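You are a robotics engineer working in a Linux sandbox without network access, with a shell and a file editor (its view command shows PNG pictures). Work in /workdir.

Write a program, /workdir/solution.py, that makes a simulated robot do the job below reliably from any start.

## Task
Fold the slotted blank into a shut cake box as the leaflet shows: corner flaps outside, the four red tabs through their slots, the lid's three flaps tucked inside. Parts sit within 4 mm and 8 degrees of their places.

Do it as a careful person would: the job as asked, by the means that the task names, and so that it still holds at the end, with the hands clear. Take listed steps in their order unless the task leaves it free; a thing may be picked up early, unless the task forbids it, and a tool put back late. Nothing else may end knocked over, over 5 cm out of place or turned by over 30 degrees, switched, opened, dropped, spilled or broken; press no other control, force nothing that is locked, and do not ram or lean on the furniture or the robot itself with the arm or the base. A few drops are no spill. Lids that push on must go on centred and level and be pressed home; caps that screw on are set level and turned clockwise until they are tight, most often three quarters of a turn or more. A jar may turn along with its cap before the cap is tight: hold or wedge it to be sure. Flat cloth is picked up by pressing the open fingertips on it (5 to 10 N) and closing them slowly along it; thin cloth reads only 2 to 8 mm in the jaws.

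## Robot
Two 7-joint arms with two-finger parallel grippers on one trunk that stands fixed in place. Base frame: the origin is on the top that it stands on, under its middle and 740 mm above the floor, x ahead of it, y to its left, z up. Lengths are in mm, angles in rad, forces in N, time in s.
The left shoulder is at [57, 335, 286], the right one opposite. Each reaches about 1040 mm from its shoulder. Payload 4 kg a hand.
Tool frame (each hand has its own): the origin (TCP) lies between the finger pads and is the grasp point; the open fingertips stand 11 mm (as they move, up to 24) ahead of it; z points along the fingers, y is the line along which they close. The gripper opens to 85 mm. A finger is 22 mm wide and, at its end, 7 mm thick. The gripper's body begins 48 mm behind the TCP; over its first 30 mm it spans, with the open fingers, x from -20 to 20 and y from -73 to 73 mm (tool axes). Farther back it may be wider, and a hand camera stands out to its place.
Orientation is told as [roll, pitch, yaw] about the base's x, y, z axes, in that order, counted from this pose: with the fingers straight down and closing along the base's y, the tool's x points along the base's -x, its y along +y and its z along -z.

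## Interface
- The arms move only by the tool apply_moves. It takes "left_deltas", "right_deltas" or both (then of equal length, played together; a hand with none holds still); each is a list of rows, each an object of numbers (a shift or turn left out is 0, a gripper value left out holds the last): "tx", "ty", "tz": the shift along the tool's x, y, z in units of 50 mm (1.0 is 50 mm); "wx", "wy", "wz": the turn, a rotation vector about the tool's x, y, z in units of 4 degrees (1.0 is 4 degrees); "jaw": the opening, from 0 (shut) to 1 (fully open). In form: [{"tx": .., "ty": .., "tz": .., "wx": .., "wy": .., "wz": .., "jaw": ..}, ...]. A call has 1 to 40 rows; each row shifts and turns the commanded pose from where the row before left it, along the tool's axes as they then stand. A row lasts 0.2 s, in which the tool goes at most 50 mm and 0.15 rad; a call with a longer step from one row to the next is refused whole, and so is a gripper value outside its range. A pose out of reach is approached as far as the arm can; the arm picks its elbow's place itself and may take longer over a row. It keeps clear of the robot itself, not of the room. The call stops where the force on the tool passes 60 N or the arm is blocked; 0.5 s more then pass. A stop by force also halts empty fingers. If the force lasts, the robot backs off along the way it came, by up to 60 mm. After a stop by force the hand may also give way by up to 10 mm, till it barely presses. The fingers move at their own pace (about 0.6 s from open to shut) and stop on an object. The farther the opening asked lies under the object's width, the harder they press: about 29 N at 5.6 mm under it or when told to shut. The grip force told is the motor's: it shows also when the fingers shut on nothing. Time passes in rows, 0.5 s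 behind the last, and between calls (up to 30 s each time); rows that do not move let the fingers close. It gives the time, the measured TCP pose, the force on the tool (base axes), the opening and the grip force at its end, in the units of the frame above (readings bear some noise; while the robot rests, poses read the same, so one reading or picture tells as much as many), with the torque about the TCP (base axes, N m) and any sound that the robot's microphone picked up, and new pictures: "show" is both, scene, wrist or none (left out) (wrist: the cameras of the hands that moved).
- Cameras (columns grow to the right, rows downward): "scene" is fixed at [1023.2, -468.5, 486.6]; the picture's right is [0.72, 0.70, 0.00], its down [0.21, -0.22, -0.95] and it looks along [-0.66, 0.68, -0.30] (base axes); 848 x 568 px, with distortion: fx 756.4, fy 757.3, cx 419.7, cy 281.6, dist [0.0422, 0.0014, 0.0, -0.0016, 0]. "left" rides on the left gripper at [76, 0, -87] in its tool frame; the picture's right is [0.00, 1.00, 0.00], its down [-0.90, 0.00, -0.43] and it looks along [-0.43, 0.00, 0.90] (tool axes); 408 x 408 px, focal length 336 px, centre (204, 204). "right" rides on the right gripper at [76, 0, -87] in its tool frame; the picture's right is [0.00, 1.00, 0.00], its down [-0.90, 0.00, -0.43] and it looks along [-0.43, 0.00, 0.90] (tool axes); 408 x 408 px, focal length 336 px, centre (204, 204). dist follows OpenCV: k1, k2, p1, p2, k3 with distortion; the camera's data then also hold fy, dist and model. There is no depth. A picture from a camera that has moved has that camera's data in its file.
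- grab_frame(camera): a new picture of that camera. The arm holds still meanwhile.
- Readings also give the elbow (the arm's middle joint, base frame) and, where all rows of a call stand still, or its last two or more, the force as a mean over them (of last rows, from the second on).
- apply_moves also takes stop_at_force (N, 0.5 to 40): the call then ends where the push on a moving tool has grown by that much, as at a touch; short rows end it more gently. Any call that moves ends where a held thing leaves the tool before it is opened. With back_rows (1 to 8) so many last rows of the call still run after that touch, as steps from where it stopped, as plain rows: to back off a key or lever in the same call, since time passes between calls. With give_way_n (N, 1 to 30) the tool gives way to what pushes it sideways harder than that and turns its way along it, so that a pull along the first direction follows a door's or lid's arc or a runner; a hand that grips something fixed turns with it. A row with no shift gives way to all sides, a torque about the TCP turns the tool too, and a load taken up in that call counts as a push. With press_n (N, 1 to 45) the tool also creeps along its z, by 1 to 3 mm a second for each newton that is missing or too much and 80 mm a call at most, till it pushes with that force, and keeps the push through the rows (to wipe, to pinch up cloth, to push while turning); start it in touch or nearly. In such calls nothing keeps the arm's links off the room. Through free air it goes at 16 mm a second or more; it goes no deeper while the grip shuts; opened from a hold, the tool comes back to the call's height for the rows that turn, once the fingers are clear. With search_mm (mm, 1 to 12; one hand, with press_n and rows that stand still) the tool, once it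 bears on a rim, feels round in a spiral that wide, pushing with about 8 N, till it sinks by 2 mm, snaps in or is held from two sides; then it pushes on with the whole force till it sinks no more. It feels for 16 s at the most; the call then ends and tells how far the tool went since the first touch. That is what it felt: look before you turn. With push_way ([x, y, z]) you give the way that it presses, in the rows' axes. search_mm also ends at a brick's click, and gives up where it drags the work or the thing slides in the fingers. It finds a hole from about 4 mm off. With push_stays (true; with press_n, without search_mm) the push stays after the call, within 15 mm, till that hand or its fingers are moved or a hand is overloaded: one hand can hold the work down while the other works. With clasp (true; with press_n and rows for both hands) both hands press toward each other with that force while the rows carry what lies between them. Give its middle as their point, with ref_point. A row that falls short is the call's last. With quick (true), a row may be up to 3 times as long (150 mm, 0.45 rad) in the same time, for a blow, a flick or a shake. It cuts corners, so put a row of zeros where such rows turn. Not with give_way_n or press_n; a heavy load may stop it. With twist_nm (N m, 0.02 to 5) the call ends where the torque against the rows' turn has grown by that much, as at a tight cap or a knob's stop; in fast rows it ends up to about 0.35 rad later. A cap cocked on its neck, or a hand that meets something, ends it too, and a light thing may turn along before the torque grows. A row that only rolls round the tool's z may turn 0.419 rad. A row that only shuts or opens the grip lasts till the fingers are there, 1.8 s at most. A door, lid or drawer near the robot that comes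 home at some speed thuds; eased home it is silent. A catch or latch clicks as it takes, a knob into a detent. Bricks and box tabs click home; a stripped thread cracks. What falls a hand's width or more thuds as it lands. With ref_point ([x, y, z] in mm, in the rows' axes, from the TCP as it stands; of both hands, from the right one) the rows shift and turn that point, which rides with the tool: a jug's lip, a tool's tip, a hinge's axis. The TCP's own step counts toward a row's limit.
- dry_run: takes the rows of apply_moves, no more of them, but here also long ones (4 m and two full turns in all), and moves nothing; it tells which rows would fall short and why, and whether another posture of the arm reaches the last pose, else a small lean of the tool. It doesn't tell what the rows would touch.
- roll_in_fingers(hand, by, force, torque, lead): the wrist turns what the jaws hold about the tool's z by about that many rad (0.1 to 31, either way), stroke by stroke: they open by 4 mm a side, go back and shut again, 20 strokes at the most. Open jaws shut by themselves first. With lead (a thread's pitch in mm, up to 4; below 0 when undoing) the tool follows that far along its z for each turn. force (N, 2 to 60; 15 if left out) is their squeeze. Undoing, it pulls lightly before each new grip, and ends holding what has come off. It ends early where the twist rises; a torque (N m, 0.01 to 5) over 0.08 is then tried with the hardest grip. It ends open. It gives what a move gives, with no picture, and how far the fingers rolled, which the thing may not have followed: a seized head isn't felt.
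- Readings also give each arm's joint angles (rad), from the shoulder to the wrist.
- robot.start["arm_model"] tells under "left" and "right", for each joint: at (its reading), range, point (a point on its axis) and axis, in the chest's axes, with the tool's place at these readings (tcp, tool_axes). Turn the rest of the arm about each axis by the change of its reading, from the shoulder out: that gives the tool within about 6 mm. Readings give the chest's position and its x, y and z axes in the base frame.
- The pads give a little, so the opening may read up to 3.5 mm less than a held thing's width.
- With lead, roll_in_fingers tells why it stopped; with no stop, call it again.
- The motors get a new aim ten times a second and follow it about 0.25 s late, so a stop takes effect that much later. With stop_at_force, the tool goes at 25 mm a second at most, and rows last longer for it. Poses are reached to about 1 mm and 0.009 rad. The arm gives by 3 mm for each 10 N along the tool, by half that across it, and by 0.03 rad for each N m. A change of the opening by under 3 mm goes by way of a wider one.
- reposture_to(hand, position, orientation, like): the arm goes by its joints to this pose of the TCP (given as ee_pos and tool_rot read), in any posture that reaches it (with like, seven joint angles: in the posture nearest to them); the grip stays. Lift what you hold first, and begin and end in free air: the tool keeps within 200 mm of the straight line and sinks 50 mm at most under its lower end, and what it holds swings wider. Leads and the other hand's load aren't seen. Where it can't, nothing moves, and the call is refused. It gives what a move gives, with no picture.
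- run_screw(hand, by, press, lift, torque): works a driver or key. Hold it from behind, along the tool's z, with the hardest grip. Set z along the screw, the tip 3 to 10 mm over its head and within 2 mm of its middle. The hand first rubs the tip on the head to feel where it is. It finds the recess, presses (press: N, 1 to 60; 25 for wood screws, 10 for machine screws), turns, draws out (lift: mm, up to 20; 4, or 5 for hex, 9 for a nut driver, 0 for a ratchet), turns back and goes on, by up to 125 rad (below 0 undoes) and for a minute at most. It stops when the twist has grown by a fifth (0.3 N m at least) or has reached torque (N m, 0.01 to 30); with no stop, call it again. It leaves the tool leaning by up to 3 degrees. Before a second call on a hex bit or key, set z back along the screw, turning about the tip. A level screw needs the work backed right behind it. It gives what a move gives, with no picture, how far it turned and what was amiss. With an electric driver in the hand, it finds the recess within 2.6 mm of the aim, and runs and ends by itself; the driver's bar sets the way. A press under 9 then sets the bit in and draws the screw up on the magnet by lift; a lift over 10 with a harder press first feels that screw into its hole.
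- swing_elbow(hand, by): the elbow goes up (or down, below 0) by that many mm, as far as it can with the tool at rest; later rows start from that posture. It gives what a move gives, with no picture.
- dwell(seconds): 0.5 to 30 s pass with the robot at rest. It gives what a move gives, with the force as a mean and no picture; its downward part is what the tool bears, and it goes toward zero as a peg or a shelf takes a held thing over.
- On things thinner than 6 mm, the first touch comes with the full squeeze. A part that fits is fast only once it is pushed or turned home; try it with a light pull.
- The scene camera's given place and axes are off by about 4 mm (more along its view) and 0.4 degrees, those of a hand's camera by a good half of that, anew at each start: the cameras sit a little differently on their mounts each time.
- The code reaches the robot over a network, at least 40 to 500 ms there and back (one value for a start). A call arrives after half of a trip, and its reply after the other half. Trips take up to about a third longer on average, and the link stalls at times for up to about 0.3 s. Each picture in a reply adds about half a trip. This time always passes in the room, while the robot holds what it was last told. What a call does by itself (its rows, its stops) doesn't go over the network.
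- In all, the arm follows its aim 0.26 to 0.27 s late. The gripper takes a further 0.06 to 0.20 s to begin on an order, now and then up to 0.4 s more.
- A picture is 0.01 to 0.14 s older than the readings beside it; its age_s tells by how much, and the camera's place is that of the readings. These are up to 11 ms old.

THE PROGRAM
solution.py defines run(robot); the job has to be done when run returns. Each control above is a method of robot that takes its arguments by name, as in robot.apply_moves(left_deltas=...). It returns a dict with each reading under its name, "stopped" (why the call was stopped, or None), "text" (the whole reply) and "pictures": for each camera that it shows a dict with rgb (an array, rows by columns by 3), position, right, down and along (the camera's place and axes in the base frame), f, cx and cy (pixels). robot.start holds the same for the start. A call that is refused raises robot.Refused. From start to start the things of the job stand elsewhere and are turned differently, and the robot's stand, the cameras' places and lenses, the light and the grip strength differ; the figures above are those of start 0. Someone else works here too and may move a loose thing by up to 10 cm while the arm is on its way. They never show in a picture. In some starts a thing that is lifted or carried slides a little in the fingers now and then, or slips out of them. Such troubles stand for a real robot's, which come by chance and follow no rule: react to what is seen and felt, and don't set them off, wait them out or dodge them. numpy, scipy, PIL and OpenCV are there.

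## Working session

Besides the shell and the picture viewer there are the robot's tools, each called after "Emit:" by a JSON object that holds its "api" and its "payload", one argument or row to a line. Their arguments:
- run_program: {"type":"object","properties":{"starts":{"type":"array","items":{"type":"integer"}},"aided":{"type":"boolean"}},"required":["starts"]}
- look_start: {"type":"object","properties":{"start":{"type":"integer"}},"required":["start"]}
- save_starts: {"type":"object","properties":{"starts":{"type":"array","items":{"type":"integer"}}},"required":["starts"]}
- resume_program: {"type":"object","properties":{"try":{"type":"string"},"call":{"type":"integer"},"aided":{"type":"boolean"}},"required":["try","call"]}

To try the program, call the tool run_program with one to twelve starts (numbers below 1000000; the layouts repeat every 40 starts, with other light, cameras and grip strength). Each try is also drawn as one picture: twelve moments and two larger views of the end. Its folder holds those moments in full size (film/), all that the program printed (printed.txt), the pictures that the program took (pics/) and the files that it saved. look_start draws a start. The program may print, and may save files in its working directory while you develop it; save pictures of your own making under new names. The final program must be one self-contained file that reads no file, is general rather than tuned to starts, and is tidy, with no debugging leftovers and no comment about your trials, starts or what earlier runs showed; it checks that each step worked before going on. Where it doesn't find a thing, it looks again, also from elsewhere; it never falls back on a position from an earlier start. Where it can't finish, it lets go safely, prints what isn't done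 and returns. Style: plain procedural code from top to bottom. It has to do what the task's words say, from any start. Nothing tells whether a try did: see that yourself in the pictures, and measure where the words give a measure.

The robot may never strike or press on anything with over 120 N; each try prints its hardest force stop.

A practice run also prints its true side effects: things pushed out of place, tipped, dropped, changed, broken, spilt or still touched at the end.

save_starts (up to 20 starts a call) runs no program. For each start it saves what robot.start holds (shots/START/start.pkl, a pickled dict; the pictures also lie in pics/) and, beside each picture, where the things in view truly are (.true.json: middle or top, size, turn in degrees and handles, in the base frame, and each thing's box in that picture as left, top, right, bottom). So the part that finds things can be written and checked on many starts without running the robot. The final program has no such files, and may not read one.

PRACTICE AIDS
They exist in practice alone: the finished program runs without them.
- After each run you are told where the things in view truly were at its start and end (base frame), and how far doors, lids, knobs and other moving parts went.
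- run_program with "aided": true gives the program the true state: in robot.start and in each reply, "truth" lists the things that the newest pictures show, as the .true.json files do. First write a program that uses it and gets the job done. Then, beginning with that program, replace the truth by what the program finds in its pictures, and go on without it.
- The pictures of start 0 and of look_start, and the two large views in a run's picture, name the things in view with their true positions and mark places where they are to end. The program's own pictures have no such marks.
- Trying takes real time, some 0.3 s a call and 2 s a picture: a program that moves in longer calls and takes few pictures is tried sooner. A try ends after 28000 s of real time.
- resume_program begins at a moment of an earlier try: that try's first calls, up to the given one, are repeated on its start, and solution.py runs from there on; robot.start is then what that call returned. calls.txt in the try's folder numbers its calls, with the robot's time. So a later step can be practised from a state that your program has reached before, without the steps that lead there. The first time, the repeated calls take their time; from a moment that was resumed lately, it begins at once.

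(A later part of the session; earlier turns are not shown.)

```bash
cd /workdir/src; cat e_ways.py f_jobs.py
```

```text
# ---------------------------------------------------------------- ways to touch the card
#
# A way is one manner of doing a stroke, in the blank's frame: its path from a pose in the air,
# and its score. A job lists the ways for the hand that works and for the hand that holds.

FLOOR_PUSH, ROOF_PUSH, RIM_PUSH, DRAG_PUSH, HOME_PUSH = 22, 16, 12, 12, 8


def make_way(path, leave, keys, shapes, touched, cost, press=None):
    """Scores a path by how clear its key steps stay of the card, which then has these shapes."""
    tools = np.array([path[index][0] for index in keys])
    others = [name for name in PANELS if name not in touched]
    gap = min(min(gap_to_dots(tool, path[index][1], shape_dots(shape, others)),
                  gap_to_dots(tool, path[index][1], shape_dots(shape, touched), False))
              for index, tool, shape in zip(keys, tools, shapes))
    opening = max(step[1] for step in path)
    over_table = (hand_balls(tools, opening)[:, 4:, 2] - HAND_BALLS[4:, 3]).min()
    return {'path': path, 'leave': leave, 'keys': np.array([path[0][0], *tools]), 'opening': opening,
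            'room': min((gap - 2.5) / 4, (over_table - 2) / 6), 'cost': cost, 'press': press}


KNOWN_DOTS = {}


def shape_dots(shape, names):
    key = (tuple(shape.values()), tuple(names))
    if key not in KNOWN_DOTS:
        if len(KNOWN_DOTS) > 400:
            KNOWN_DOTS.clear()
        KNOWN_DOTS[key] = card_dots(shape, names)
    return KNOWN_DOTS[key]


def entry(tool, opening):
    """The steps that bring the fingers to a pose along their own line, from the air."""
    return [(drawn_back(tool, 100), opening, FAST), (drawn_back(tool, 22), opening, FAST), (tool, opening, 7.0)]


def leaning(out, along, back, aside, flip):
    """Tool axes with a finger's narrow side toward a crease, the wrist leaning back from it and aside."""
    back, aside = np.radians([back, aside])
    up = (Z * np.cos(back) + out * np.sin(back)) * np.cos(aside) + along * np.sin(aside)
    return axes_from(-up, flip * (out * np.cos(back) - Z * np.sin(back)))


def pushing(axes, lead, frame, at, length, depth, squeeze):
    """The shut hand against a panel's outer face, its tip this far past the panel's free edge."""
    along, out, inner, start = frame[:3].T
    up, corners = -axes[:, 2], finger_corners(axes)
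    edge = start + at * along + length * out - inner
    if up @ inner > 0:
        tip = edge - depth * up - (11 - squeeze) * lead
    else:
        aside = up @ along
        tip = edge - depth * (aside * along + np.sqrt(1 - aside ** 2) * out) - 11 * lead
        tip -= inner * (((tip + corners - edge) @ inner).max() - squeeze)
    return tool_at(tip + up * max(0, 0.5 - (tip + corners)[:, 2].min()) / up[2], axes)


def fold_arc(shape, panel, axes, lead, at, length, goal, depths, squeeze):
    """Tool poses that carry a panel from where it is to a goal angle, with the angle at each."""
    first = shape[panel]
    angles = np.linspace(first, goal, int(abs(goal - first) / 6) + 2)
    return angles, [pushing(axes, lead, panel_frames({**shape, panel: angle})[panel], at, length,
                            np.interp(angle, [45, 85], depths), np.interp(angle, [25, 50, goal - 15, goal], squeeze))
                    for angle in angles]


def lifting(angles, arc, lead, pace):
    """The steps that bring the fingers against a panel's edge, let them bite, and follow an arc."""
    path = entry(pose(-9 * unit(lead * [1, 1, 0])) @ arc[0], 0) + [(arc[0], 0, 2.0)] * 3
    return path + [(tool, 0, pace * np.interp(angle, [25, 50], [0.4, 1])) for angle, tool in zip(angles[1:], arc[1:])]


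def fold_ways(shape, panel, spots, length, goal, rest, depths, backs, asides=(-32, -16, 0, 16, 32),
              squeeze=(2, 0, 0, 0), touched=(), linger=12, strokes=1, press=None):
    """Ways to fold a panel that lies on the table over to a goal angle and let it spring back to rest."""
    along, out = panel_frames({**shape, panel: 0})[panel][:3, :2].T
    ways = []
    for at, back, aside, flip in itertools.product(spots, backs, asides, (1, -1)):
        axes = leaning(out, along, back, aside, flip)
        lead = -flip * axes[:, 0]
        angles, arc = fold_arc(shape, panel, axes, lead, at, length, goal, depths, squeeze)
        path = lifting(angles, arc, lead, np.clip(length / 8, 2, 8)) + [(arc[-1], 0, SLOW)] * linger
        home = [tool for angle, tool in zip(angles, arc) if angle > rest - 14][::-2][1:] or [arc[-1]]
        path += ([(tool, 0, STEADY) for tool in home + home[::-1]] + [(arc[-1], 0, SLOW)] * (1 + linger)) * (strokes - 1)
        away = pose(-5 * lead) @ home[-1]
        leave = [(tool, 0, STEADY) for tool in home] + [(away, 0, STEADY)] * 2 + [(drawn_back(away, 100), 0, FAST)]
        keys = np.linspace(0, len(arc) - 1, 5).astype(int)
        ways.append(make_way(path, leave, keys + 5, [{**shape, panel: angles[key]} for key in keys], [panel, *touched],
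                             0.004 * (abs(back - backs[0]) + abs(aside) / 2), press))
        note_way(ways, at, back, aside, flip)
    return ways


def tab_ways(shape, corner):
    """Ways to wipe a tab over on to its corner flap with a level sweep of the fingertips."""
    tab, flap, end = f'{corner} tab', f'{corner} corner flap', corner.split()[0]
    root = moved(panel_frames(shape)[tab], [[19.8, 0, 0]])[0]
    out, ways = np.sign(root[0]) * X, []
    for back, aside, flip in itertools.product((0, -10), (-32, -16, 0, 16, 32), (1, -1)):
        axes = leaning(out, Y, back, aside, flip)
        corners = finger_corners(axes)
        lowest = corners[np.argmin(corners[:, 2] + 0.01 * corners @ out)]
        shift = np.array([(corners @ out).min() * out[0], lowest[1] * min(1, abs(aside) / 30), lowest[2]])
        sweep = [(reach, root[2] + rise) for reach, rise in ((17, -0.5), (10, -0.5), (6, 1.5), (0, 3.5), (-6, 2.5))]
        tools = [tool_at(root * [1, 1, 0] + reach * out + height * Z - shift, axes) for reach, height in sweep + [(-12, 4), (-1, 24)]]
        path = entry(tools[0], 0) + [(tool, 0, 3.0) for tool in tools[1:-1]]
        leave = [(tools[-1], 0, 7.0), (drawn_back(tools[-1], 90), 0, FAST)]
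        ways.append(make_way(path, leave, [2, 7], [shape] * 2, [tab, flap, f'{end} wall'], 0.004 * (abs(back) + abs(aside) / 2)))
        note_way(ways, back, aside, flip)
    return ways


def wrap_ways(shape, side):
    """Ways to stand the front wall up and roll its corner flap round with the jaws astride the corner."""
    sign, flap, opening = SIDES[side], f'front {side} corner flap', 30
    touched = ['front wall', flap, f'front {side} tab', f'{side} wall']
    upright, ways = {**shape, 'front wall': 90}, []
    for back, aside, flip in itertools.product((0, 10, 20), (0, 12, 24, 34), (1, -1)):
        axes = leaning(-Y, sign * X, back, aside, flip)
        angles, arc = fold_arc(shape, 'front wall', axes, -flip * axes[:, 0], 51 * sign, 66, 90, (7, 16), (2, 0, 0, 0))
        path = lifting(angles, arc, Y, 8.0)
        raised = len(path) - 1
        for roll in (0, 0, 10, 20, 30, 38, 44, 49, 53, 53):
            rolled = turn(Z, roll * sign) @ axes
            corners = finger_corners(rolled, opening).reshape(2, 4, 3)
            on_wall, on_flap = corners if rolled[0, 1] * sign < 0 else corners[::-1]
            anchor = np.array([51 * sign, -61, 50]) - on_wall[np.argmax(on_wall @ [0.001 * sign, 1, 0.0005])]
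            anchor[0] += sign * max(0, 68.5 - ((anchor + on_flap)[:, 0] * sign).min()) * (roll > 30)
            path.append((tool_at(anchor, rolled, opening), opening, 4.0))
        wrapped = len(path) - 1
        away = pose([14 * sign, -14, 0]) @ path[-1][0]
        leave = [(away, opening, STEADY), (drawn_back(away, 90), opening, FAST)]
        ways.append(make_way(path, leave, [5, (5 + raised) // 2, raised + 1, wrapped],
                             [shape, {**shape, 'front wall': angles[(len(angles) - 1) // 2]}, upright, {**upright, flap: 90}],
                             touched, 0.004 * (abs(back) + abs(aside - 18) / 2), -HOME_PUSH * sign * X))
        note_way(ways, back, aside, flip)
    return ways


def face_arc(axes, frames, spots):
    """Tool poses that keep the tip's leading corner on these spots of a turning panel's outer face."""
    corners = finger_corners(axes)
    reach = corners @ frames[0][:3, 2]
    leading = corners[reach > reach.max() - 0.1].mean(0)
    return [tool_at(moved(frame, [[*spot, -1]])[0] - leading - frame[:3, 2] * ((corners - leading) @ frame[:3, 2]).max(), axes)
            for frame, spot in zip(frames, spots)]


def flap_ways(shape, corner):
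    """Ways to push the corner flap of a standing wall home with a fingertip."""
    flap, (end, side), ways = f'{corner} corner flap', corner.split(), []
    shapes = [{**shape, flap: angle} for angle in np.linspace(min(shape[flap], 80), 98, 8)]
    frames, out = [panel_frames(step)[flap] for step in shapes], SIDES[side] * X
    for back, aside, flip in itertools.product((25, 15, 35), (-32, -16, 0, 16, 32), (1, -1)):
        arc = face_arc(leaning(out, Y, back, aside, flip), frames, [(30, 24)] * len(frames))
        path = entry(pose(-9 * frames[0][:3, 2]) @ arc[0], 0) + [(tool, 0, 3.0) for tool in arc]
        away = pose(12 * out) @ arc[-1]
        ways.append(make_way(path, [(away, 0, STEADY), (drawn_back(away, 100), 0, FAST)], [2, 3, 9],
                             [shape, shapes[0], {**shape, flap: 90}], [flap, f'{corner} tab', f'{end} wall', f'{side} wall'],
                             0.004 * (abs(back - 25) + abs(aside) / 2), -HOME_PUSH * out))
        note_way(ways, back, aside, flip)
    return ways


def tipping_ways(shape):
    """Ways to tip the tray over on to its back wall with a fingertip, which then stays to hold it down."""
    shapes = [{**shape, 'tipped': angle, 'back wall': angle} for angle in np.linspace(shape['tipped'], 90, 19)]
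    frames, keys, ways = [panel_frames(step)['front wall'] for step in shapes], [0, 6, 12, 18], []
    for at, back, aside, flip in itertools.product((-35, 35), (20, 10, 32), (-32, -16, 0, 16, 32), (1, -1)):
        arc = face_arc(leaning(-Y, X, back, aside, flip), frames, [(at, 50)] * len(frames))
        inward = frames[0][:3, 2]
        path = entry(pose(-8 * inward) @ arc[0], 0) + [(pose(inward) @ arc[0], 0, 2.5)] * 3
        path += [(tool, 0, 7.0) for tool in arc[1:]] + [(pose(-3 * Z) @ arc[-1], 0, 2.0)]
        leave = [(pose(12 * Z) @ arc[-1], 0, SLOW), (drawn_back(arc[-1], 100), 0, FAST)]
        ways.append(make_way(path, leave, np.add(keys, 5), [shapes[key] for key in keys], ['front wall'],
                             0.004 * (abs(back - 20) + abs(aside) / 2), -ROOF_PUSH * Z))
        note_way(ways, at, back, aside, flip)
    return ways


def lid_ways(shape):
    """Ways to stroke the standing lid shut. The path ends where the other hand has to make room."""
    shapes = [{**shape, 'lid': angle} for angle in np.r_[np.linspace(min(shape['lid'], 60), 72, 9), 77, 81, 85, 88, 91, 93]]
    frames, keys, ways = [panel_frames(step)['lid'] for step in shapes], [0, 4, 11], []
    for at, back, aside, flip in itertools.product((0, -25, 25), (25, 15, 35), (-32, -16, 0, 16, 32), (1, -1)):
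        arc = face_arc(leaning(Y, X, back, aside, flip), frames, [(at, 100)] * len(frames))
        path = entry(pose(12 * Y) @ arc[0], 0) + [(tool, 0, 7.0) for tool in arc[:9]] + [(tool, 0, 3.0) for tool in arc[9:12]]
        leave = [(tool, 0, 3.0) for tool in arc[12:] + arc[-1:] * 3]
        leave += [(pose(8 * Z) @ arc[-1], 0, SLOW), (drawn_back(arc[-1], 100), 0, FAST)]
        ways.append(make_way(path, leave, np.add(keys, 3), [shapes[key] for key in keys], ['lid', 'tuck flap'],
                             0.004 * (abs(back - 25) + abs(aside) / 2 + abs(at))))
        note_way(ways, at, back, aside, flip)
    return ways


def rim_ways(shape):
    """Ways to hold the tray down by its front wall's rim, leaning away from the lid."""
    ways = []
    for at, back, aside, flip in itertools.product((-38, 38), (20, 13, 28), (-24, -12, 0, 12, 24), (1, -1)):
        axes = leaning(-Y, X, back, aside, flip)
        tool = tool_at(np.array([at, -54.5 - finger_corners(axes)[:, 1].max(), 63 + 7 * np.sin(np.radians(abs(aside)))]), axes)
        path = entry(pose(7 * Z) @ tool, 0) + [(tool, 0, 3.0)]
        ways.append(make_way(path, [(pose(14 * Z) @ tool, 0, 7.0), path[0]], [0, 1, 3], [shape, shape, {**shape, 'lid': 84}], ['front wall', 'lid', 'tuck flap'],
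                             0.004 * (abs(back - 20) + abs(aside)), -RIM_PUSH * Z))
        note_way(ways, at, back, aside, flip)
    return ways


PRESS_AXES = [turn(Z, toward) @ turn(Y, lean) @ turn(Z, roll) @ TOOL_DOWN
              for lean in (0, 18, 36) for toward in range(0, 360, 45) for roll in range(0, 360, 90) if lean or toward < 90]
DRAG_AXES = [turn(Z, toward) @ turn(Y, lean) @ turn(Z, roll) @ TOOL_DOWN
             for lean in (0, 24) for toward in range(0, 360, 90) for roll in (0, 180) if lean or not roll]


def press_ways(shapes, panel, spots, cost=0.0, force=FLOOR_PUSH, choices=PRESS_AXES):
    """Ways to hold the blank down by pressing the shut fingertips on these spots of a level panel."""
    others = np.vstack([shape_dots(shape, [name for name in PANELS if name != panel]) for shape in shapes])
    others = np.unique(others[others[:, 2] > spots[0][2] + 2].round(), axis=0)
    ways = []
    for axes in choices:
        corners = finger_corners(axes)
        lowest = corners[corners[:, 2] < corners[:, 2].min() + 0.1].mean(0)
        tools = np.array([tool_at(spot - lowest - 4 * Z, axes) for spot in spots])
        for tool, gap in zip(tools, gap_to_dots(tools, 0, np.vstack([others, -999 * Z]))):
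            path = entry(pose(6 * Z) @ tool, 0) + [(tool, 0, 3.0)]
            ways.append({'path': path, 'leave': [(pose(14 * Z) @ tool, 0, 7.0), path[0]], 'keys': np.array([path[0][0], tool]),
                         'opening': 0, 'room': (gap - 4) / 6, 'cost': cost + 0.2 * np.arccos(-axes[2, 2]), 'press': -force * Z})
            note_way(ways, panel, (tool[:3, 3] + 24 * axes[:, 2]).round(), axes[:, 2].round(1))
    return ways


def pinch_ways(shape, panel, spots, leans, motion=None):
    """Ways to pinch a standing panel and to go on through some (place, shape) steps with it."""
    ways, opening, motion = [], 26, motion or [((0, 0, 0), shape)]
    height, angle, cost = (66.3, 90, 0) if panel.endswith('wall') else (60, 96, 0.4)
    frames = [panel_frames({**step, panel: angle})[panel] for _, step in motion]
    touched = [panel] + [f'{end} {panel[:-5]} corner flap' for end in ('front', 'back') if panel.endswith('wall')]
    keys = sorted({0, len(motion) // 2, len(motion) - 1})
    for at, lean, flip in itertools.product(spots, leans, (1, -1)):
        axes = turn(Z, lean) @ axes_from(-Y, flip * X) * [1, np.linalg.det(frames[0]), 1]
        grip = tool_at(np.array([at, height - min(24, 40 * np.cos(np.radians(lean))), 0]), axes)
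        steps = [(frames[key] @ grip, opening, SLOW) for key in [0] + keys]
        way = make_way(steps, [], range(1, len(steps)), [motion[key][1] for key in keys], touched,
                       cost + 0.17 * max(np.arccos(-tool[2, 2]) for tool, _, _ in steps))
        tools = [on_table(place) @ frame @ grip for (place, _), frame in zip(motion, frames)]
        way['path'] = entry(tools[0], opening) + [(tools[0], 0, SLOW)] * 2 + [(tool, 0, 9.0) for tool in tools[1:]]
        way['leave'] = [(tools[-1], opening, SLOW)] * 2 + entry(tools[-1], opening)[1::-1]
        way['keys'] = np.array([way['path'][0][0]] + [way['leave'][-1][0]] * (len(keys) > 1) + [tools[key] for key in keys])
        ways.append(way)
        note_way(ways, panel, at, lean, flip)
    return ways


def straddle_ways(shape):
    """Ways to take the tipped tray from above, with the jaws across its front wall."""
    ways = []
    for at, lean, flip in itertools.product((-35, 35), (0, -18, 18, -34, 34), (1, -1)):
        tool = tool_at(np.array([at, 94, 102]), turn(Y, lean) @ axes_from(-Z, flip * X), 67)
        path = entry(tool, FULLY_OPEN)
        ways.append(make_way(path + [(tool, 64, SLOW)] * 2, [(tool, FULLY_OPEN, SLOW)] * 2 + path[1::-1], [3], [shape],
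                             ['front wall', 'base'], 0.003 * abs(lean)))
        note_way(ways, 'straddle', at, lean, flip)
    return ways
# ---------------------------------------------------------------- the jobs

BASE_SPOTS = [(x, y, 2) for x in (-32, 0, 32) for y in (-38, 0, 38)]
BACK_SPOTS = [(x, 100, 2) for x in (-40, 0, 40)]
LID_SPOTS = [(x, y, 2) for x in (-38, 0, 38) for y in (190, 226)]
ROOF_SPOTS = [(x, 88, 124) for x in (-45, 0, 45)]
BASE_RESTS = [(x, y, 0) for x in (-50, 50) for y in (-45, 45)]
BACK_RESTS = [(x, y, 0) for x in (-60, 60) for y in (45, 120)]
LID_RESTS = BACK_RESTS + [(x, 240, 0) for x in (-60, 60)]


def blend(shape, other, share):
    return {name: angle + share * (other[name] - angle) for name, angle in shape.items()}


def make_job(shape, changes, work, hold, rests, shift=(0, 0, 0)):
    """A job with its usable ways, the card's shape after it, and the gaps between its two hands."""
    after = {**shape, **changes}
    work, hold = ([way for way in ways if way['room'] > 0] for ways in (work, hold))
    dots = [moved(on_table(np.multiply(share, shift)), card_dots(blend(shape, after, share))) for share in (0, 0.3, 0.6, 1)]
    job = {'work': work, 'hold': hold, 'changes': changes, 'after': after, 'shift': shift, 'rests': np.array(rests, float),
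           'dots': thinned(np.vstack(dots), 25)}
    if work and hold:
        holding = np.array([hand_balls(way['keys'][-1], way['path'][-1][1]) for way in hold], 'f4')
        job['pairs'] = np.array([(np.min([gap_between(holding, hand_balls(tool, way['opening']).astype('f4'))
                                          for tool in way['keys']], 0) - 4) / 20 for way in work])
    return job


def swept(shape, panel, goal):
    return [{**shape, panel: angle} for angle in np.linspace(shape[panel], goal, 5)]


def side_wall_job(shape, wall):
    work = fold_ways(shape, wall, (-38, 0, 38), 66.3, 166, 92, (9, 11), (0, 10, 20, -10), linger=12 + 25 * (shape[wall] > 70))
    shapes = swept(shape, wall, 166)
    hold = press_ways(shapes, 'base', BASE_SPOTS) + press_ways(shapes, 'back wall', BACK_SPOTS, 0.15)
    return make_job(shape, {wall: 92}, work, hold, BASE_RESTS + [(0, 100, 0)])


def tab_job(shape, tab):
    end, side, _ = tab.split()
    rests = BASE_RESTS + [(85 * SIDES[side], -80 if end == 'front' else 80, 0)]
    return make_job(shape, {tab: 83}, tab_ways(shape, f'{end} {side}'), press_ways([shape], 'base', BASE_SPOTS), rests)


def loosen_flap_job(shape, flap):
    touched = [flap.replace('corner flap', 'tab'), 'back wall']
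    work = fold_ways(shape, flap, (43,), 30, 100, 52, (6, 8), (0, -8, 6), touched=touched, linger=4)
    return make_job(shape, {flap: 52}, work, press_ways([shape], 'base', BASE_SPOTS), BASE_RESTS + BACK_RESTS)


def front_corner_job(shape, flap):
    side = flap.split()[1]
    if shape['front wall'] > 80 and shape[flap] > 40:
        return push_home_job(shape, flap)
    hold = press_ways(swept(shape, 'front wall', 90), 'base', BASE_SPOTS)
    return make_job(shape, {'front wall': 90, flap: 90}, wrap_ways(shape, side), hold, BASE_RESTS)


def push_home_job(shape, flap):
    work = flap_ways(shape, flap.removesuffix(' corner flap'))
    if shape['tipped']:
        return make_job(shape, {flap: 90}, work, press_ways([shape], 'front wall', ROOF_SPOTS, 0, ROOF_PUSH), BACK_RESTS)
    hold = rim_ways(shape) if shape['lid'] > 60 else press_ways([shape], 'base', BASE_SPOTS)
    return make_job(shape, {flap: 90}, work, hold, BASE_RESTS)


def back_corner_job(shape, flap):
    """The tray is tipped on to its back wall, so that the table holds that wall square."""
    side, tipped = flap.split()[1], {**shape, 'tipped': 90, 'back wall': 90}
    if shape['back wall'] > 80 and not shape['tipped']:
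        return push_home_job(shape, flap)
    work = fold_ways({**tipped, flap: min(shape[flap], 75)}, flap, (36,), 30, 90, 100, (10, 12), (32, 24, 42),
                     squeeze=(0, 0, 0, 4), touched=[f'back {side} tab', f'{side} wall', 'back wall'], linger=1,
                     press=-HOME_PUSH * SIDES[side] * X)
    if shape['tipped'] == 90:
        return make_job(shape, {flap: 90}, work, press_ways([shape], 'front wall', ROOF_SPOTS, 0, ROOF_PUSH), BACK_RESTS)
    rests = LID_RESTS + [(0, -10, 0)]
    first = make_job(shape, {}, tipping_ways(shape), press_ways([tipped], 'lid', LID_SPOTS), rests)
    return {**make_job(shape, {'tipped': 90, 'back wall': 90, flap: 90}, work, first['work'], rests), 'first': first}


def lid_flap_job(shape, flap):
    if flap == 'tuck flap':
        work = fold_ways(shape, flap, (-35, 0, 35), 19, 164, 92, (5, 5), (0, -8))
    else:
        work = fold_ways(shape, flap, (62,), 60, 164, 92, (9, 14), (0, 10, 20, -10), strokes=2)
    shapes = swept(shape, flap, 166)
    hold = press_ways(shapes, 'lid', LID_SPOTS) + press_ways(shapes, 'front wall', ROOF_SPOTS, 0.2, ROOF_PUSH)
    return make_job(shape, {flap: 86 if flap == 'tuck flap' else 94}, work, hold, LID_RESTS)


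def set_down_job(shape, manner):
    """The tray goes back on to its base. Meanwhile its back crease may swing round and slide toward the lid."""
    swing, slide = manner
    motion = [((*((61 + share * slide) * Y - turn(Z, share * swing) @ (61 * Y))[:2], share * swing), {**shape, 'tipped': 90 * (1 - share)})
              for share in np.linspace(0, 1, 13)]
    hold = [way for side in SIDES for way in pinch_ways(shape, f'{side} wall', (-15, 0, 15, 25), (15, 25, 35, 45), motion)]
    rests = np.vstack([moved(on_table(motion[-1][0]), BASE_RESTS), BACK_RESTS])
    return make_job(shape, {'tipped': 0}, [], hold, rests, motion[-1][0])


def lid_job(shape, _):
    """The holding fingertip also guides the tuck flap in past the rim, and then makes room."""
    changes = {'lid': 90, **{name: 90 for name in PANELS if 'corner' in name}}
    return {**make_job(shape, changes, lid_ways(shape), rim_ways(shape), BASE_RESTS), 'holder leaves first': True}


def next_step(shape, tired=()):
    """The first step of the leaflet that isn't done: what makes its jobs, and the parts that are left."""
    def under(names, angle):
        return [name for name in names if shape[name] < angle]

    front, back = ([f'{end} {side} corner flap' for side in SIDES] for end in ('front', 'back'))
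    walls_down, lid_down = shape['back wall'] < 80, shape['tipped'] or shape['back wall'] < 80
    steps = [(side_wall_job, under([f'{side} wall' for side in SIDES], 87) * (shape['front wall'] < 80)),
             (tab_job, under([flap.replace('corner flap', 'tab') for flap in front + back if shape[flap] < 25], 68)),
             (loosen_flap_job, under(back, 40) * walls_down),
             (front_corner_job, under(front, 78) * (shape['tipped'] in (0, 90))),
             (back_corner_job, under(back, 78) or back * (shape['tipped'] not in (0, 90))),
             (push_home_job, tired),
             (lid_flap_job, (under(['left dust flap', 'right dust flap'], 91) + under(['tuck flap'], 80)) * bool(lid_down)),
             (set_down_job, list(itertools.product((0, -35, 35), (0, 80))) * bool(shape['tipped'])),
             (lid_job, under(['lid'], 85))]
    return next(((make, parts) for make, parts in steps if parts), (None, []))
```

```bash
cd /workdir/src; cat g_plan.py i_run.py
```

```text
# ---------------------------------------------------------------- planning

def way_rooms(hand, ways, grounds):
    """The room that each way leaves this arm with the blank at each pose, and where its wrist is then."""
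    tools = grounds[:, None, None] @ np.array([way['keys'] for way in ways])
    joints, elbows = usual_posture(hand, tools)
    rooms = joint_room(joints).min(-1)
    rooms[np.ptp(joints[..., 4] + joints[..., 6], axis=-1) > 3.5] = -1
    usable = rooms > 0
    balls = arm_balls(hand, tools[usable], elbows[usable], max(way['opening'] for way in ways))
    rooms[usable] = np.minimum(rooms[usable], air_room(hand, balls).min(-1))
    return np.minimum(rooms, [way['room'] for way in ways]), tools[:, :, -1, :3, 3] - WRIST_TO_TCP * tools[:, :, -1, :3, 2]


def worth(rooms):
    return np.where(rooms > 0, np.sqrt(np.clip(rooms, 0, 1)) + 0.5, -1)


def score_tables(job, grounds):
    """For each pose of the blank, scores by working hand, working way and holding way."""
    work, hold = job['work'], job['hold']
    costs = np.array([way['cost'] for way in work] or [0])[:, None] + ([way['cost'] for way in hold] or [0])
    works = {hand: way_rooms(hand, work, grounds) for hand in HANDS if work}
    holds = {hand: way_rooms(hand, hold, grounds) for hand in HANDS if hold}
    firsts = 'first' in job and score_tables(job['first'], grounds)
    for index, card in enumerate(card_room(job['dots'], job['rests'], grounds)):
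        tables = []
        for worker in HANDS:
            rooms = np.full(costs.shape, card)
            if work:
                rooms = np.minimum(rooms, works[worker][0][index][:, None])
            if hold:
                rooms = np.minimum(rooms, holds[OTHER[worker]][0][index])
            if work and hold:
                spread = works[worker][1][index][:, None] - holds[OTHER[worker]][1][index]
                uncrossed = (-SIDES[worker] * spread[..., 1] + 0.4 * np.abs(spread[..., 0]) - 60) / 80
                rooms = np.minimum.reduce([rooms, job['pairs'], uncrossed])
            tables.append(worth(rooms) - costs)
        yield np.minimum(tables, next(firsts).max(2)[::-1, None] if firsts else np.inf)


def place_scores(job, places):
    """The best score that a job can have with the blank at each of these places."""
    grounds = on_table(places)
    scores = np.full(len(places), -1.0)
    usable = np.flatnonzero(card_room(job['dots'], job['rests'], grounds) > 0) if job['work'] or job['hold'] else []
    for first in range(0, len(usable), 40):
        chunk = usable[first:first + 40]
        scores[chunk] = [table.max() for table in score_tables(job, grounds[chunk])]
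    return scores


def placed(path, ground):
    return [(ground @ tool, opening, pace) for tool, opening, pace in path]


def try_way(hand, way, ground, other=None):
    """Follows a way in and out. Returns the arm's balls where it bears on the card, or None."""
    path, leave = placed(way['path'], ground), placed(way.get('carry', []) + way['leave'], ground)
    room, joints = trace(hand, usual_posture(hand, path[0][0])[0], path[0][0], path[1:], other)
    if room <= 0 or trace(hand, joints, path[-1][0], leave, other)[0] <= 0:
        return None
    return arm_balls(hand, path[-1][0], forward(hand, joints)[1], path[-1][1])


def plan_job(job, place, whim=0.0, only=None):
    """The best choice of hands and ways that survives being followed, or None. A whim varies the choice."""
    if not job['work'] and not job['hold']:
        return None
    ground = on_table(place)
    scores = next(score_tables(job, ground[None]))
    scores += (scores > 0) * whim * (DICE.random((2, scores.shape[1], 1)) + DICE.random((2, 1, scores.shape[2])))
    if only:
        scores, scores[only] = np.full(scores.shape, -1.0), scores[only]
    for _ in range(25):
        hand, work, hold = np.unravel_index(np.argmax(scores), scores.shape)
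        if scores[hand, work, hold] <= 0:
            break
        worker = HANDS[hand]
        working, holding = (ways[index] if ways else None for ways, index in ((job['work'], work), (job['hold'], hold)))
        held = holding and try_way(OTHER[worker], holding, ground)
        first = 'first' in job and held is not None and plan_job(job['first'], place, whim, (1 - hand, hold))
        if holding and held is None or first is None:
            scores[hand, :, hold] = -1
        elif working and try_way(worker, working, ground, held) is None:
            scores[hand, work] -= 0.05 if try_way(worker, working, ground) is not None else 2
            scores[hand, :, hold] -= 0.05
            scores[hand, work, hold] = -1
        else:
            return {'worker': worker, 'work': working, 'hold': holding, 'steady': first and first['hold'],
                    'score': scores[hand, work, hold]}
    return None


# ---------------------------------------------------------------- choosing a better place for the blank

PLACE_STEP = np.array([25.0, 25.0, 15.0])
NEW_GRIP = 40.0


def carry_ways(shape):
    """Ways to pinch the blank, which can turn it too, and ways to drag it under a fingertip."""
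    pinches, drags = straddle_ways(shape) if shape['tipped'] == 90 else [], []
    for side in SIDES:
        if shape[f'{side} wall'] > 78:
            pinches += pinch_ways(shape, f'{side} wall', (-20, 15), (25, 42) if shape['tipped'] else (-36, -18, 0, 18, 36))
        if shape[f'{side} dust flap'] > 78 and shape['tipped'] == 90:
            pinches += pinch_ways(shape, f'{side} dust flap', (62,), (-30, -10, 10))
    if shape['back wall'] == shape['tipped']:
        drags += press_ways([shape], 'lid', [(0, 160, 2), (0, 225, 2)], 0.3, DRAG_PUSH, DRAG_AXES)
    if not shape['tipped']:
        drags += press_ways([shape], 'base', [(0, -35, 2), (0, 35, 2)], 0.2, DRAG_PUSH, DRAG_AXES)
    return [{**way, 'turns': ways is pinches} for ways in (pinches, drags) for way in ways if way['room'] > 0]


def carry_costs(tolls, turns, start):
    """The least cost of bringing the blank from the start to each place, by grip, and with the hands off."""
    held, loose = np.full(tolls.shape, np.inf, 'f4'), np.full(tolls.shape[1:], np.inf, 'f4')
    loose[start] = 0
    while True:
        near = ndimage.minimum_filter(held, (1, 3, 3, 1), mode='nearest')
        near[turns] = ndimage.minimum_filter(near[turns], (1, 1, 1, 3), mode='nearest')
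        better = np.minimum(near, loose + NEW_GRIP) + tolls
        if not (better < held).any():
            return held, loose
        held, loose = better, np.minimum(loose, better.min(0))


def carry_legs(held, loose, turns, start, goal):
    """The cheapest grips, each with its cells, that lead from the start to the goal."""
    legs, cell = [], goal
    while cell != start:
        grip, cells = int(np.argmin(held[(slice(None), *cell)])), [cell]
        while True:
            steps = itertools.product((0, -1, 1), (0, -1, 1), (0, -1, 1) if turns[grip] else (0,))
            around = [tuple(np.clip(np.add(cell, step), 0, np.array(loose.shape) - 1)) for step in steps]
            before = min(around, key=lambda near: held[grip][near])
            if loose[cell] + NEW_GRIP <= held[grip][before]:
                break
            cell = before
            cells.insert(0, cell)
        legs.insert(0, (grip, cells))
    return legs


def place_values(stages, places):
    """How much of the coming work can be done, and how easily, with the blank at each place."""
    values, going, weight = np.zeros(len(places)), np.ones(len(places), bool), 1.0
    for jobs in stages:
        scores = np.array([place_scores(job, places[going]) for job in jobs])
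        values[going] += weight * (np.clip(scores, 0, 1.2) ** 2).sum(0) + 6 * (weight == 1) * scores.max(0).clip(0, 1.1) ** 2
        going[going], weight = (scores > 0.6).all(0), 0.8
        if not going.any():
            break
    return values


def carrying(way, places):
    """A way to take hold, extended to move the blank through some places, in the frame of the first."""
    shifts = np.linalg.inv(on_table(places[0])) @ on_table(places)
    tool, opening, _ = way['path'][-1]
    path = [(shift @ tool, opening, STEADY if way['turns'] else 7.0) for shift in shifts[1:]]
    return {**way, 'carry': path + [path[-1]] * 2, 'leave': placed(way['leave'], shifts[-1])}


def plan_carry(shape, place, stages, shunned):
    """Grips that take the blank to a good place for the coming work: a list of (hand, way, places)."""
    low, high = np.minimum(-1, (np.array([60, -280]) - place[:2]) // 25), np.maximum(1, (np.array([430, 280]) - place[:2]) // 25)
    places = place + PLACE_STEP * np.moveaxis(np.mgrid[low[0]:high[0] + 1, low[1]:high[1] + 1, -12:13], 0, -1)
    start, dots = (int(-low[0]), int(-low[1]), 12), card_dots(shape)[::3]
    rests = np.array(BACK_RESTS if shape['tipped'] else BASE_RESTS + [(0, 100, 0)], float)
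    card = card_room(dots, rests, on_table(places))
    card[(card <= 0) & (card > card[start] - 0.1)] = 0.01
    ways = carry_ways(shape)
    grips = list(itertools.product(HANDS, ways))
    turns = np.array([way['turns'] for _, way in grips])
    rooms = np.full((len(grips), *card.shape), -1.0, 'f4')
    cells = np.argwhere(card > 0) if turns.any() else np.argwhere((card > 0) & (places[..., 2] == place[2]))
    for chunk in np.array_split(cells, len(cells) // 300 + 1):
        chunk = tuple(chunk.T)
        rooms[(slice(None), *chunk)] = np.hstack([way_rooms(hand, ways, on_table(places[chunk]))[0] for hand in HANDS]).T
    rooms = np.minimum(rooms, card)
    costs = np.array([way['cost'] + (0.3 if way['turns'] else 1.0) for _, way in grips])[:, None, None, None]
    tolls = np.where(rooms > 0, costs + 0.4 / rooms.clip(0.03, 1), np.inf).astype('f4')
    held, loose = carry_costs(tolls, turns, start)
    tried = np.any([np.abs((on_table(places) - on_table(spot)) @ [100, 0, 0, 1]).max(-1) < 12 for spot in shunned], 0)
    values, cells = np.zeros(card.shape), DICE.permutation(np.argwhere(np.isfinite(loose) & ~tried))
    for first in range(0, len(cells), 500):
        chunk = tuple(cells[first:first + 500].T)
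        values[chunk] = place_values(stages, places[chunk])
        if values.max() > 7.5:
            break
    for _ in range(12):
        gains = np.where(values > 0, values - loose / NEW_GRIP, -np.inf)
        goal = np.unravel_index(np.argmax(gains), gains.shape)
        if not np.isfinite(gains[goal]):
            break
        if not any(plan_job(job, places[goal]) for job in stages[0]):
            values[goal] = 0
            continue
        legs = []
        for grip, cells in carry_legs(held, loose, turns, start, goal):
            (hand, way), track = grips[grip], places[tuple(np.transpose(cells))]
            track[1:-1] = (track[:-2] + track[1:-1] + track[2:]) / 3
            if try_way(hand, carrying(way, track), on_table(track[0])) is None:
                tolls[grip] = np.inf
                held, loose = carry_costs(tolls, turns, start)
                break
            legs.append((hand, way, track))
        else:
            return legs
    raise RuntimeError('no place for the next fold can be reached')




# ---------------------------------------------------------------- doing the work

TAB_HOLDS_S = 950
WORK = {'tries': {}, 'shunned': [], 'snags': 0}


def press(robot, hand, push, idle):
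    """Goes on, a little at a time, until the fingertips push with about this force. Returns whether they do."""
    arm, way = ARM[hand], unit(push)
    for _ in range(5):
        missing = (push + arm['force'] - idle) @ way
        if missing < 0.2 * np.linalg.norm(push):
            return True
        deeper = pose(min(4 if way[2] < -0.9 else 1.5, missing / 2.5) * way)
        arm['ground'] = deeper @ arm['ground']
        play(robot, hand, [(deeper @ arm['tool'], arm['opening'], 2.0)])
    return False


def begin(robot, hand, way):
    """Takes a hand from its parking place to the card, aims by its camera, and follows a way."""
    arm = ARM[hand]
    travel(robot, hand, *placed(way['path'], on_table(BOX['place']))[0][:2])
    aim(robot, hand)
    arm.update(ground=on_table(BOX['place']), way=way, since=BOX['time'])
    idle = arm['force']
    play(robot, hand, placed(way['path'][1:], arm['ground']))
    if way['press'] is not None and not press(robot, hand, arm['ground'][:3, :3] @ way['press'], idle) and way['press'][2]:
        raise RuntimeError(f'the {hand} hand found nothing to press on')
    note('  way', hand, *way.get('name', ''), 'F', ((arm['force'] - idle) @ arm['ground'][:3, :3]).round())


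def leave(robot, hand):
    arm = ARM[hand]
    play(robot, hand, placed(arm['way']['leave'], arm['ground']))
    arm['way'] = None


def expect(changes):
    """Takes it that some creases were turned as planned, until the pictures tell, and doubts the tabs on them."""
    BOX['shape'] = {**BOX['shape'], **changes}
    tabs = [name.replace('corner flap', 'tab') for name, angle in changes.items() if 'corner' in name and angle < 80]
    doubt(1.5, [*changes, *tabs])


def carry_out(robot, job, plan):
    """Does a job with one hand holding and the other working, and looks at what came of it."""
    worker, holder, before = plan['worker'], OTHER[plan['worker']], (BOX['place'], BOX['shape'])
    if plan['steady']:
        begin(robot, worker, plan['steady'])
    begin(robot, holder, plan['hold'])
    if 'tipped' in job['changes']:
        expect({name: job['after'][name] for name in ('tipped', 'back wall')})
        BOX['place'] = place_of(on_table(BOX['place']) @ on_table(job['shift']))
        doubt(3)
    if plan['steady']:
        leave(robot, worker)
        park(robot, worker)
    if plan['work']:
        begin(robot, worker, plan['work'])
        expect(job['changes'])
        BOX['pushed home'].update({name: BOX['time'] for name in job['changes'] if 'corner' in name and plan['work']['press'] is not None})
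        if 'holder leaves first' in job:
            leave(robot, holder)
        leave(robot, worker)
        inspect(robot, worker)
        park(robot, worker)
    if ARM[holder]['way']:
        leave(robot, holder)
    inspect(robot, holder)
    park(robot, holder)
    take_stock(robot, [before] * ('tipped' in job['changes']))


def relocate(robot, stages, shunned):
    """Moves the blank to where both hands can do the coming work."""
    for hand, way, track in plan_carry(BOX['shape'], BOX['place'], stages, shunned):
        note('carry', hand, 'pinch' if way['turns'] else 'drag', track[0].round(), '->', track[-1].round())
        before, error = (BOX['place'], BOX['shape']), BOX['place'] - track[0]
        error[2] = wrap(error[2])
        if np.abs(error).max() > 15:
            return
        track = track + error * np.linspace([1, 1, 1], [0, 0, not way['turns']], len(track))
        way = carrying(way, track)
        begin(robot, hand, way)
        BOX['place'] = track[-1]
        doubt(6)
        play(robot, hand, placed(way['carry'], ARM[hand]['ground']), **({} if way['turns'] else {'press_n': DRAG_PUSH}))
        leave(robot, hand)
        inspect(robot, hand)
        park(robot, hand)
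        take_stock(robot, [before])


def let_go(robot):
    """Takes both hands off the card, straight back along their fingers, and parks them."""
    for hand in sorted(HANDS, key=lambda hand: -ARM[hand]['since']):
        arm = ARM[hand]
        if arm['way']:
            opening, arm['way'] = arm['way']['opening'], None
            play(robot, hand, [(arm['tool'], opening, SLOW)] * 2 + [(drawn_back(arm['tool'], 90), opening, STEADY)])
    park_both(robot)


def coming_stages(jobs):
    """These jobs, and the jobs of the next two steps as they will be by then."""
    stages, shape = [jobs], dict(BOX['shape'])
    for _ in range(2):
        for job in stages[-1]:
            shape.update(job['changes'])
        make, parts = next_step(shape)
        if parts:
            stages.append([make(dict(shape), part) for part in parts])
    return stages


def advance(robot, make, parts, failed):
    """Does the easiest of these parts. Moves the blank instead if none is easy, or if the work keeps snagging here."""
    jobs, shunned = [make(dict(BOX['shape']), part) for part in parts], WORK['shunned']
    plans = [plan_job(job, BOX['place'], 0.1 * min(3, failed + WORK['snags'])) for job in jobs]
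    scores = [plan['score'] if plan else 0 for plan in plans]
    best = int(np.argmax(scores))
    if scores[best] <= (0 if shunned else 0.6) or WORK['snags'] % 3 == 2:
        shunned.append(BOX['place'])
        return relocate(robot, coming_stages(jobs), shunned)
    for hand in HANDS:
        calibrate(robot, hand)
    note(make.__name__, parts[best], plans[best]['worker'], '%.2f' % scores[best])
    carry_out(robot, jobs[best], plans[best])
    WORK['tries'][make, parts[best]] = WORK['tries'].get((make, parts[best]), 0) + 1
    shunned.clear()


def tired_flaps():
    """A tab creeps back out of its slot, so a flap is pushed home again if that was long ago."""
    if WORK['snags'] or BOX['shape']['lid'] > 20:
        return []
    return [flap for flap, time in BOX['pushed home'].items() if BOX['time'] - time > TAB_HOLDS_S]


def fold_box(robot):
    """Works through the leaflet, each time from the first step that the pictures show as not done."""
    while True:
        checkpoint(robot)
        make, parts = next_step(BOX['shape'], tired_flaps())
        failed = max([WORK['tries'].get((make, part), 0) for part in parts], default=0)
        if not parts or failed > 4 or len(WORK['shunned']) > 7:
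            return
        advance(robot, make, parts, failed)
        WORK['snags'] = 0


def wake_up(robot):
    """Maps the room from the first pictures, lifts the hands over what stands on the table and looks round."""
    take_readings(robot.start)
    for hand in HANDS:
        ARM[hand].update(tool=ARM[hand]['measured'], opening=FULLY_OPEN, way=None, since=0)
    views = [take_view(robot.start['pictures'][camera], camera) for camera in CAMERAS]
    map_room(views, [], [ARM[hand]['tool'][:3, 3] for hand in HANDS])
    for hand in HANDS:
        arm = ARM[hand]
        room = trace(hand, arm['joints'], arm['tool'], [(arm['tool'], FULLY_OPEN, FAST)], room='fixed')[0]
        for rise in np.arange(320 - arm['tool'][2, 3], 10, -20):
            path = [(pose(rise * Z) @ arm['tool'], FULLY_OPEN, FAST)]
            if trace(hand, arm['joints'], arm['tool'], path, room='fixed')[0] >= min(room, 0.1):
                play(robot, hand, path)
                break
    survey(robot, views, [])


def recover(robot):
    """Lets go after a snag and finds out how things stand."""
    let_go(robot)
    if BOX['place'] is None:
        return survey(robot, [], [])
    doubt(4)
    take_stock(robot, [])
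    if ROOM['in doubt']:
        survey(robot, [], [(BOX['place'], BOX['shape'])])


def run(robot):
    for prepare in [wake_up] + 12 * [recover]:
        try:
            prepare(robot)
            fold_box(robot)
            break
        except (RuntimeError, robot.Refused) as snag:
            note('TROUBLE', snag)
            print('Snag:', snag)
            WORK['snags'] += 1
    else:
        for _ in range(3):
            with contextlib.suppress(RuntimeError, robot.Refused):
                let_go(robot)
    undone = [name for name in CREASES if BOX['shape'][name] < (85 if name == 'lid' else 60)]
    print(f'Not done. Still to be folded: {", ".join(undone)}.' if undone else 'The box is folded and shut.')
```

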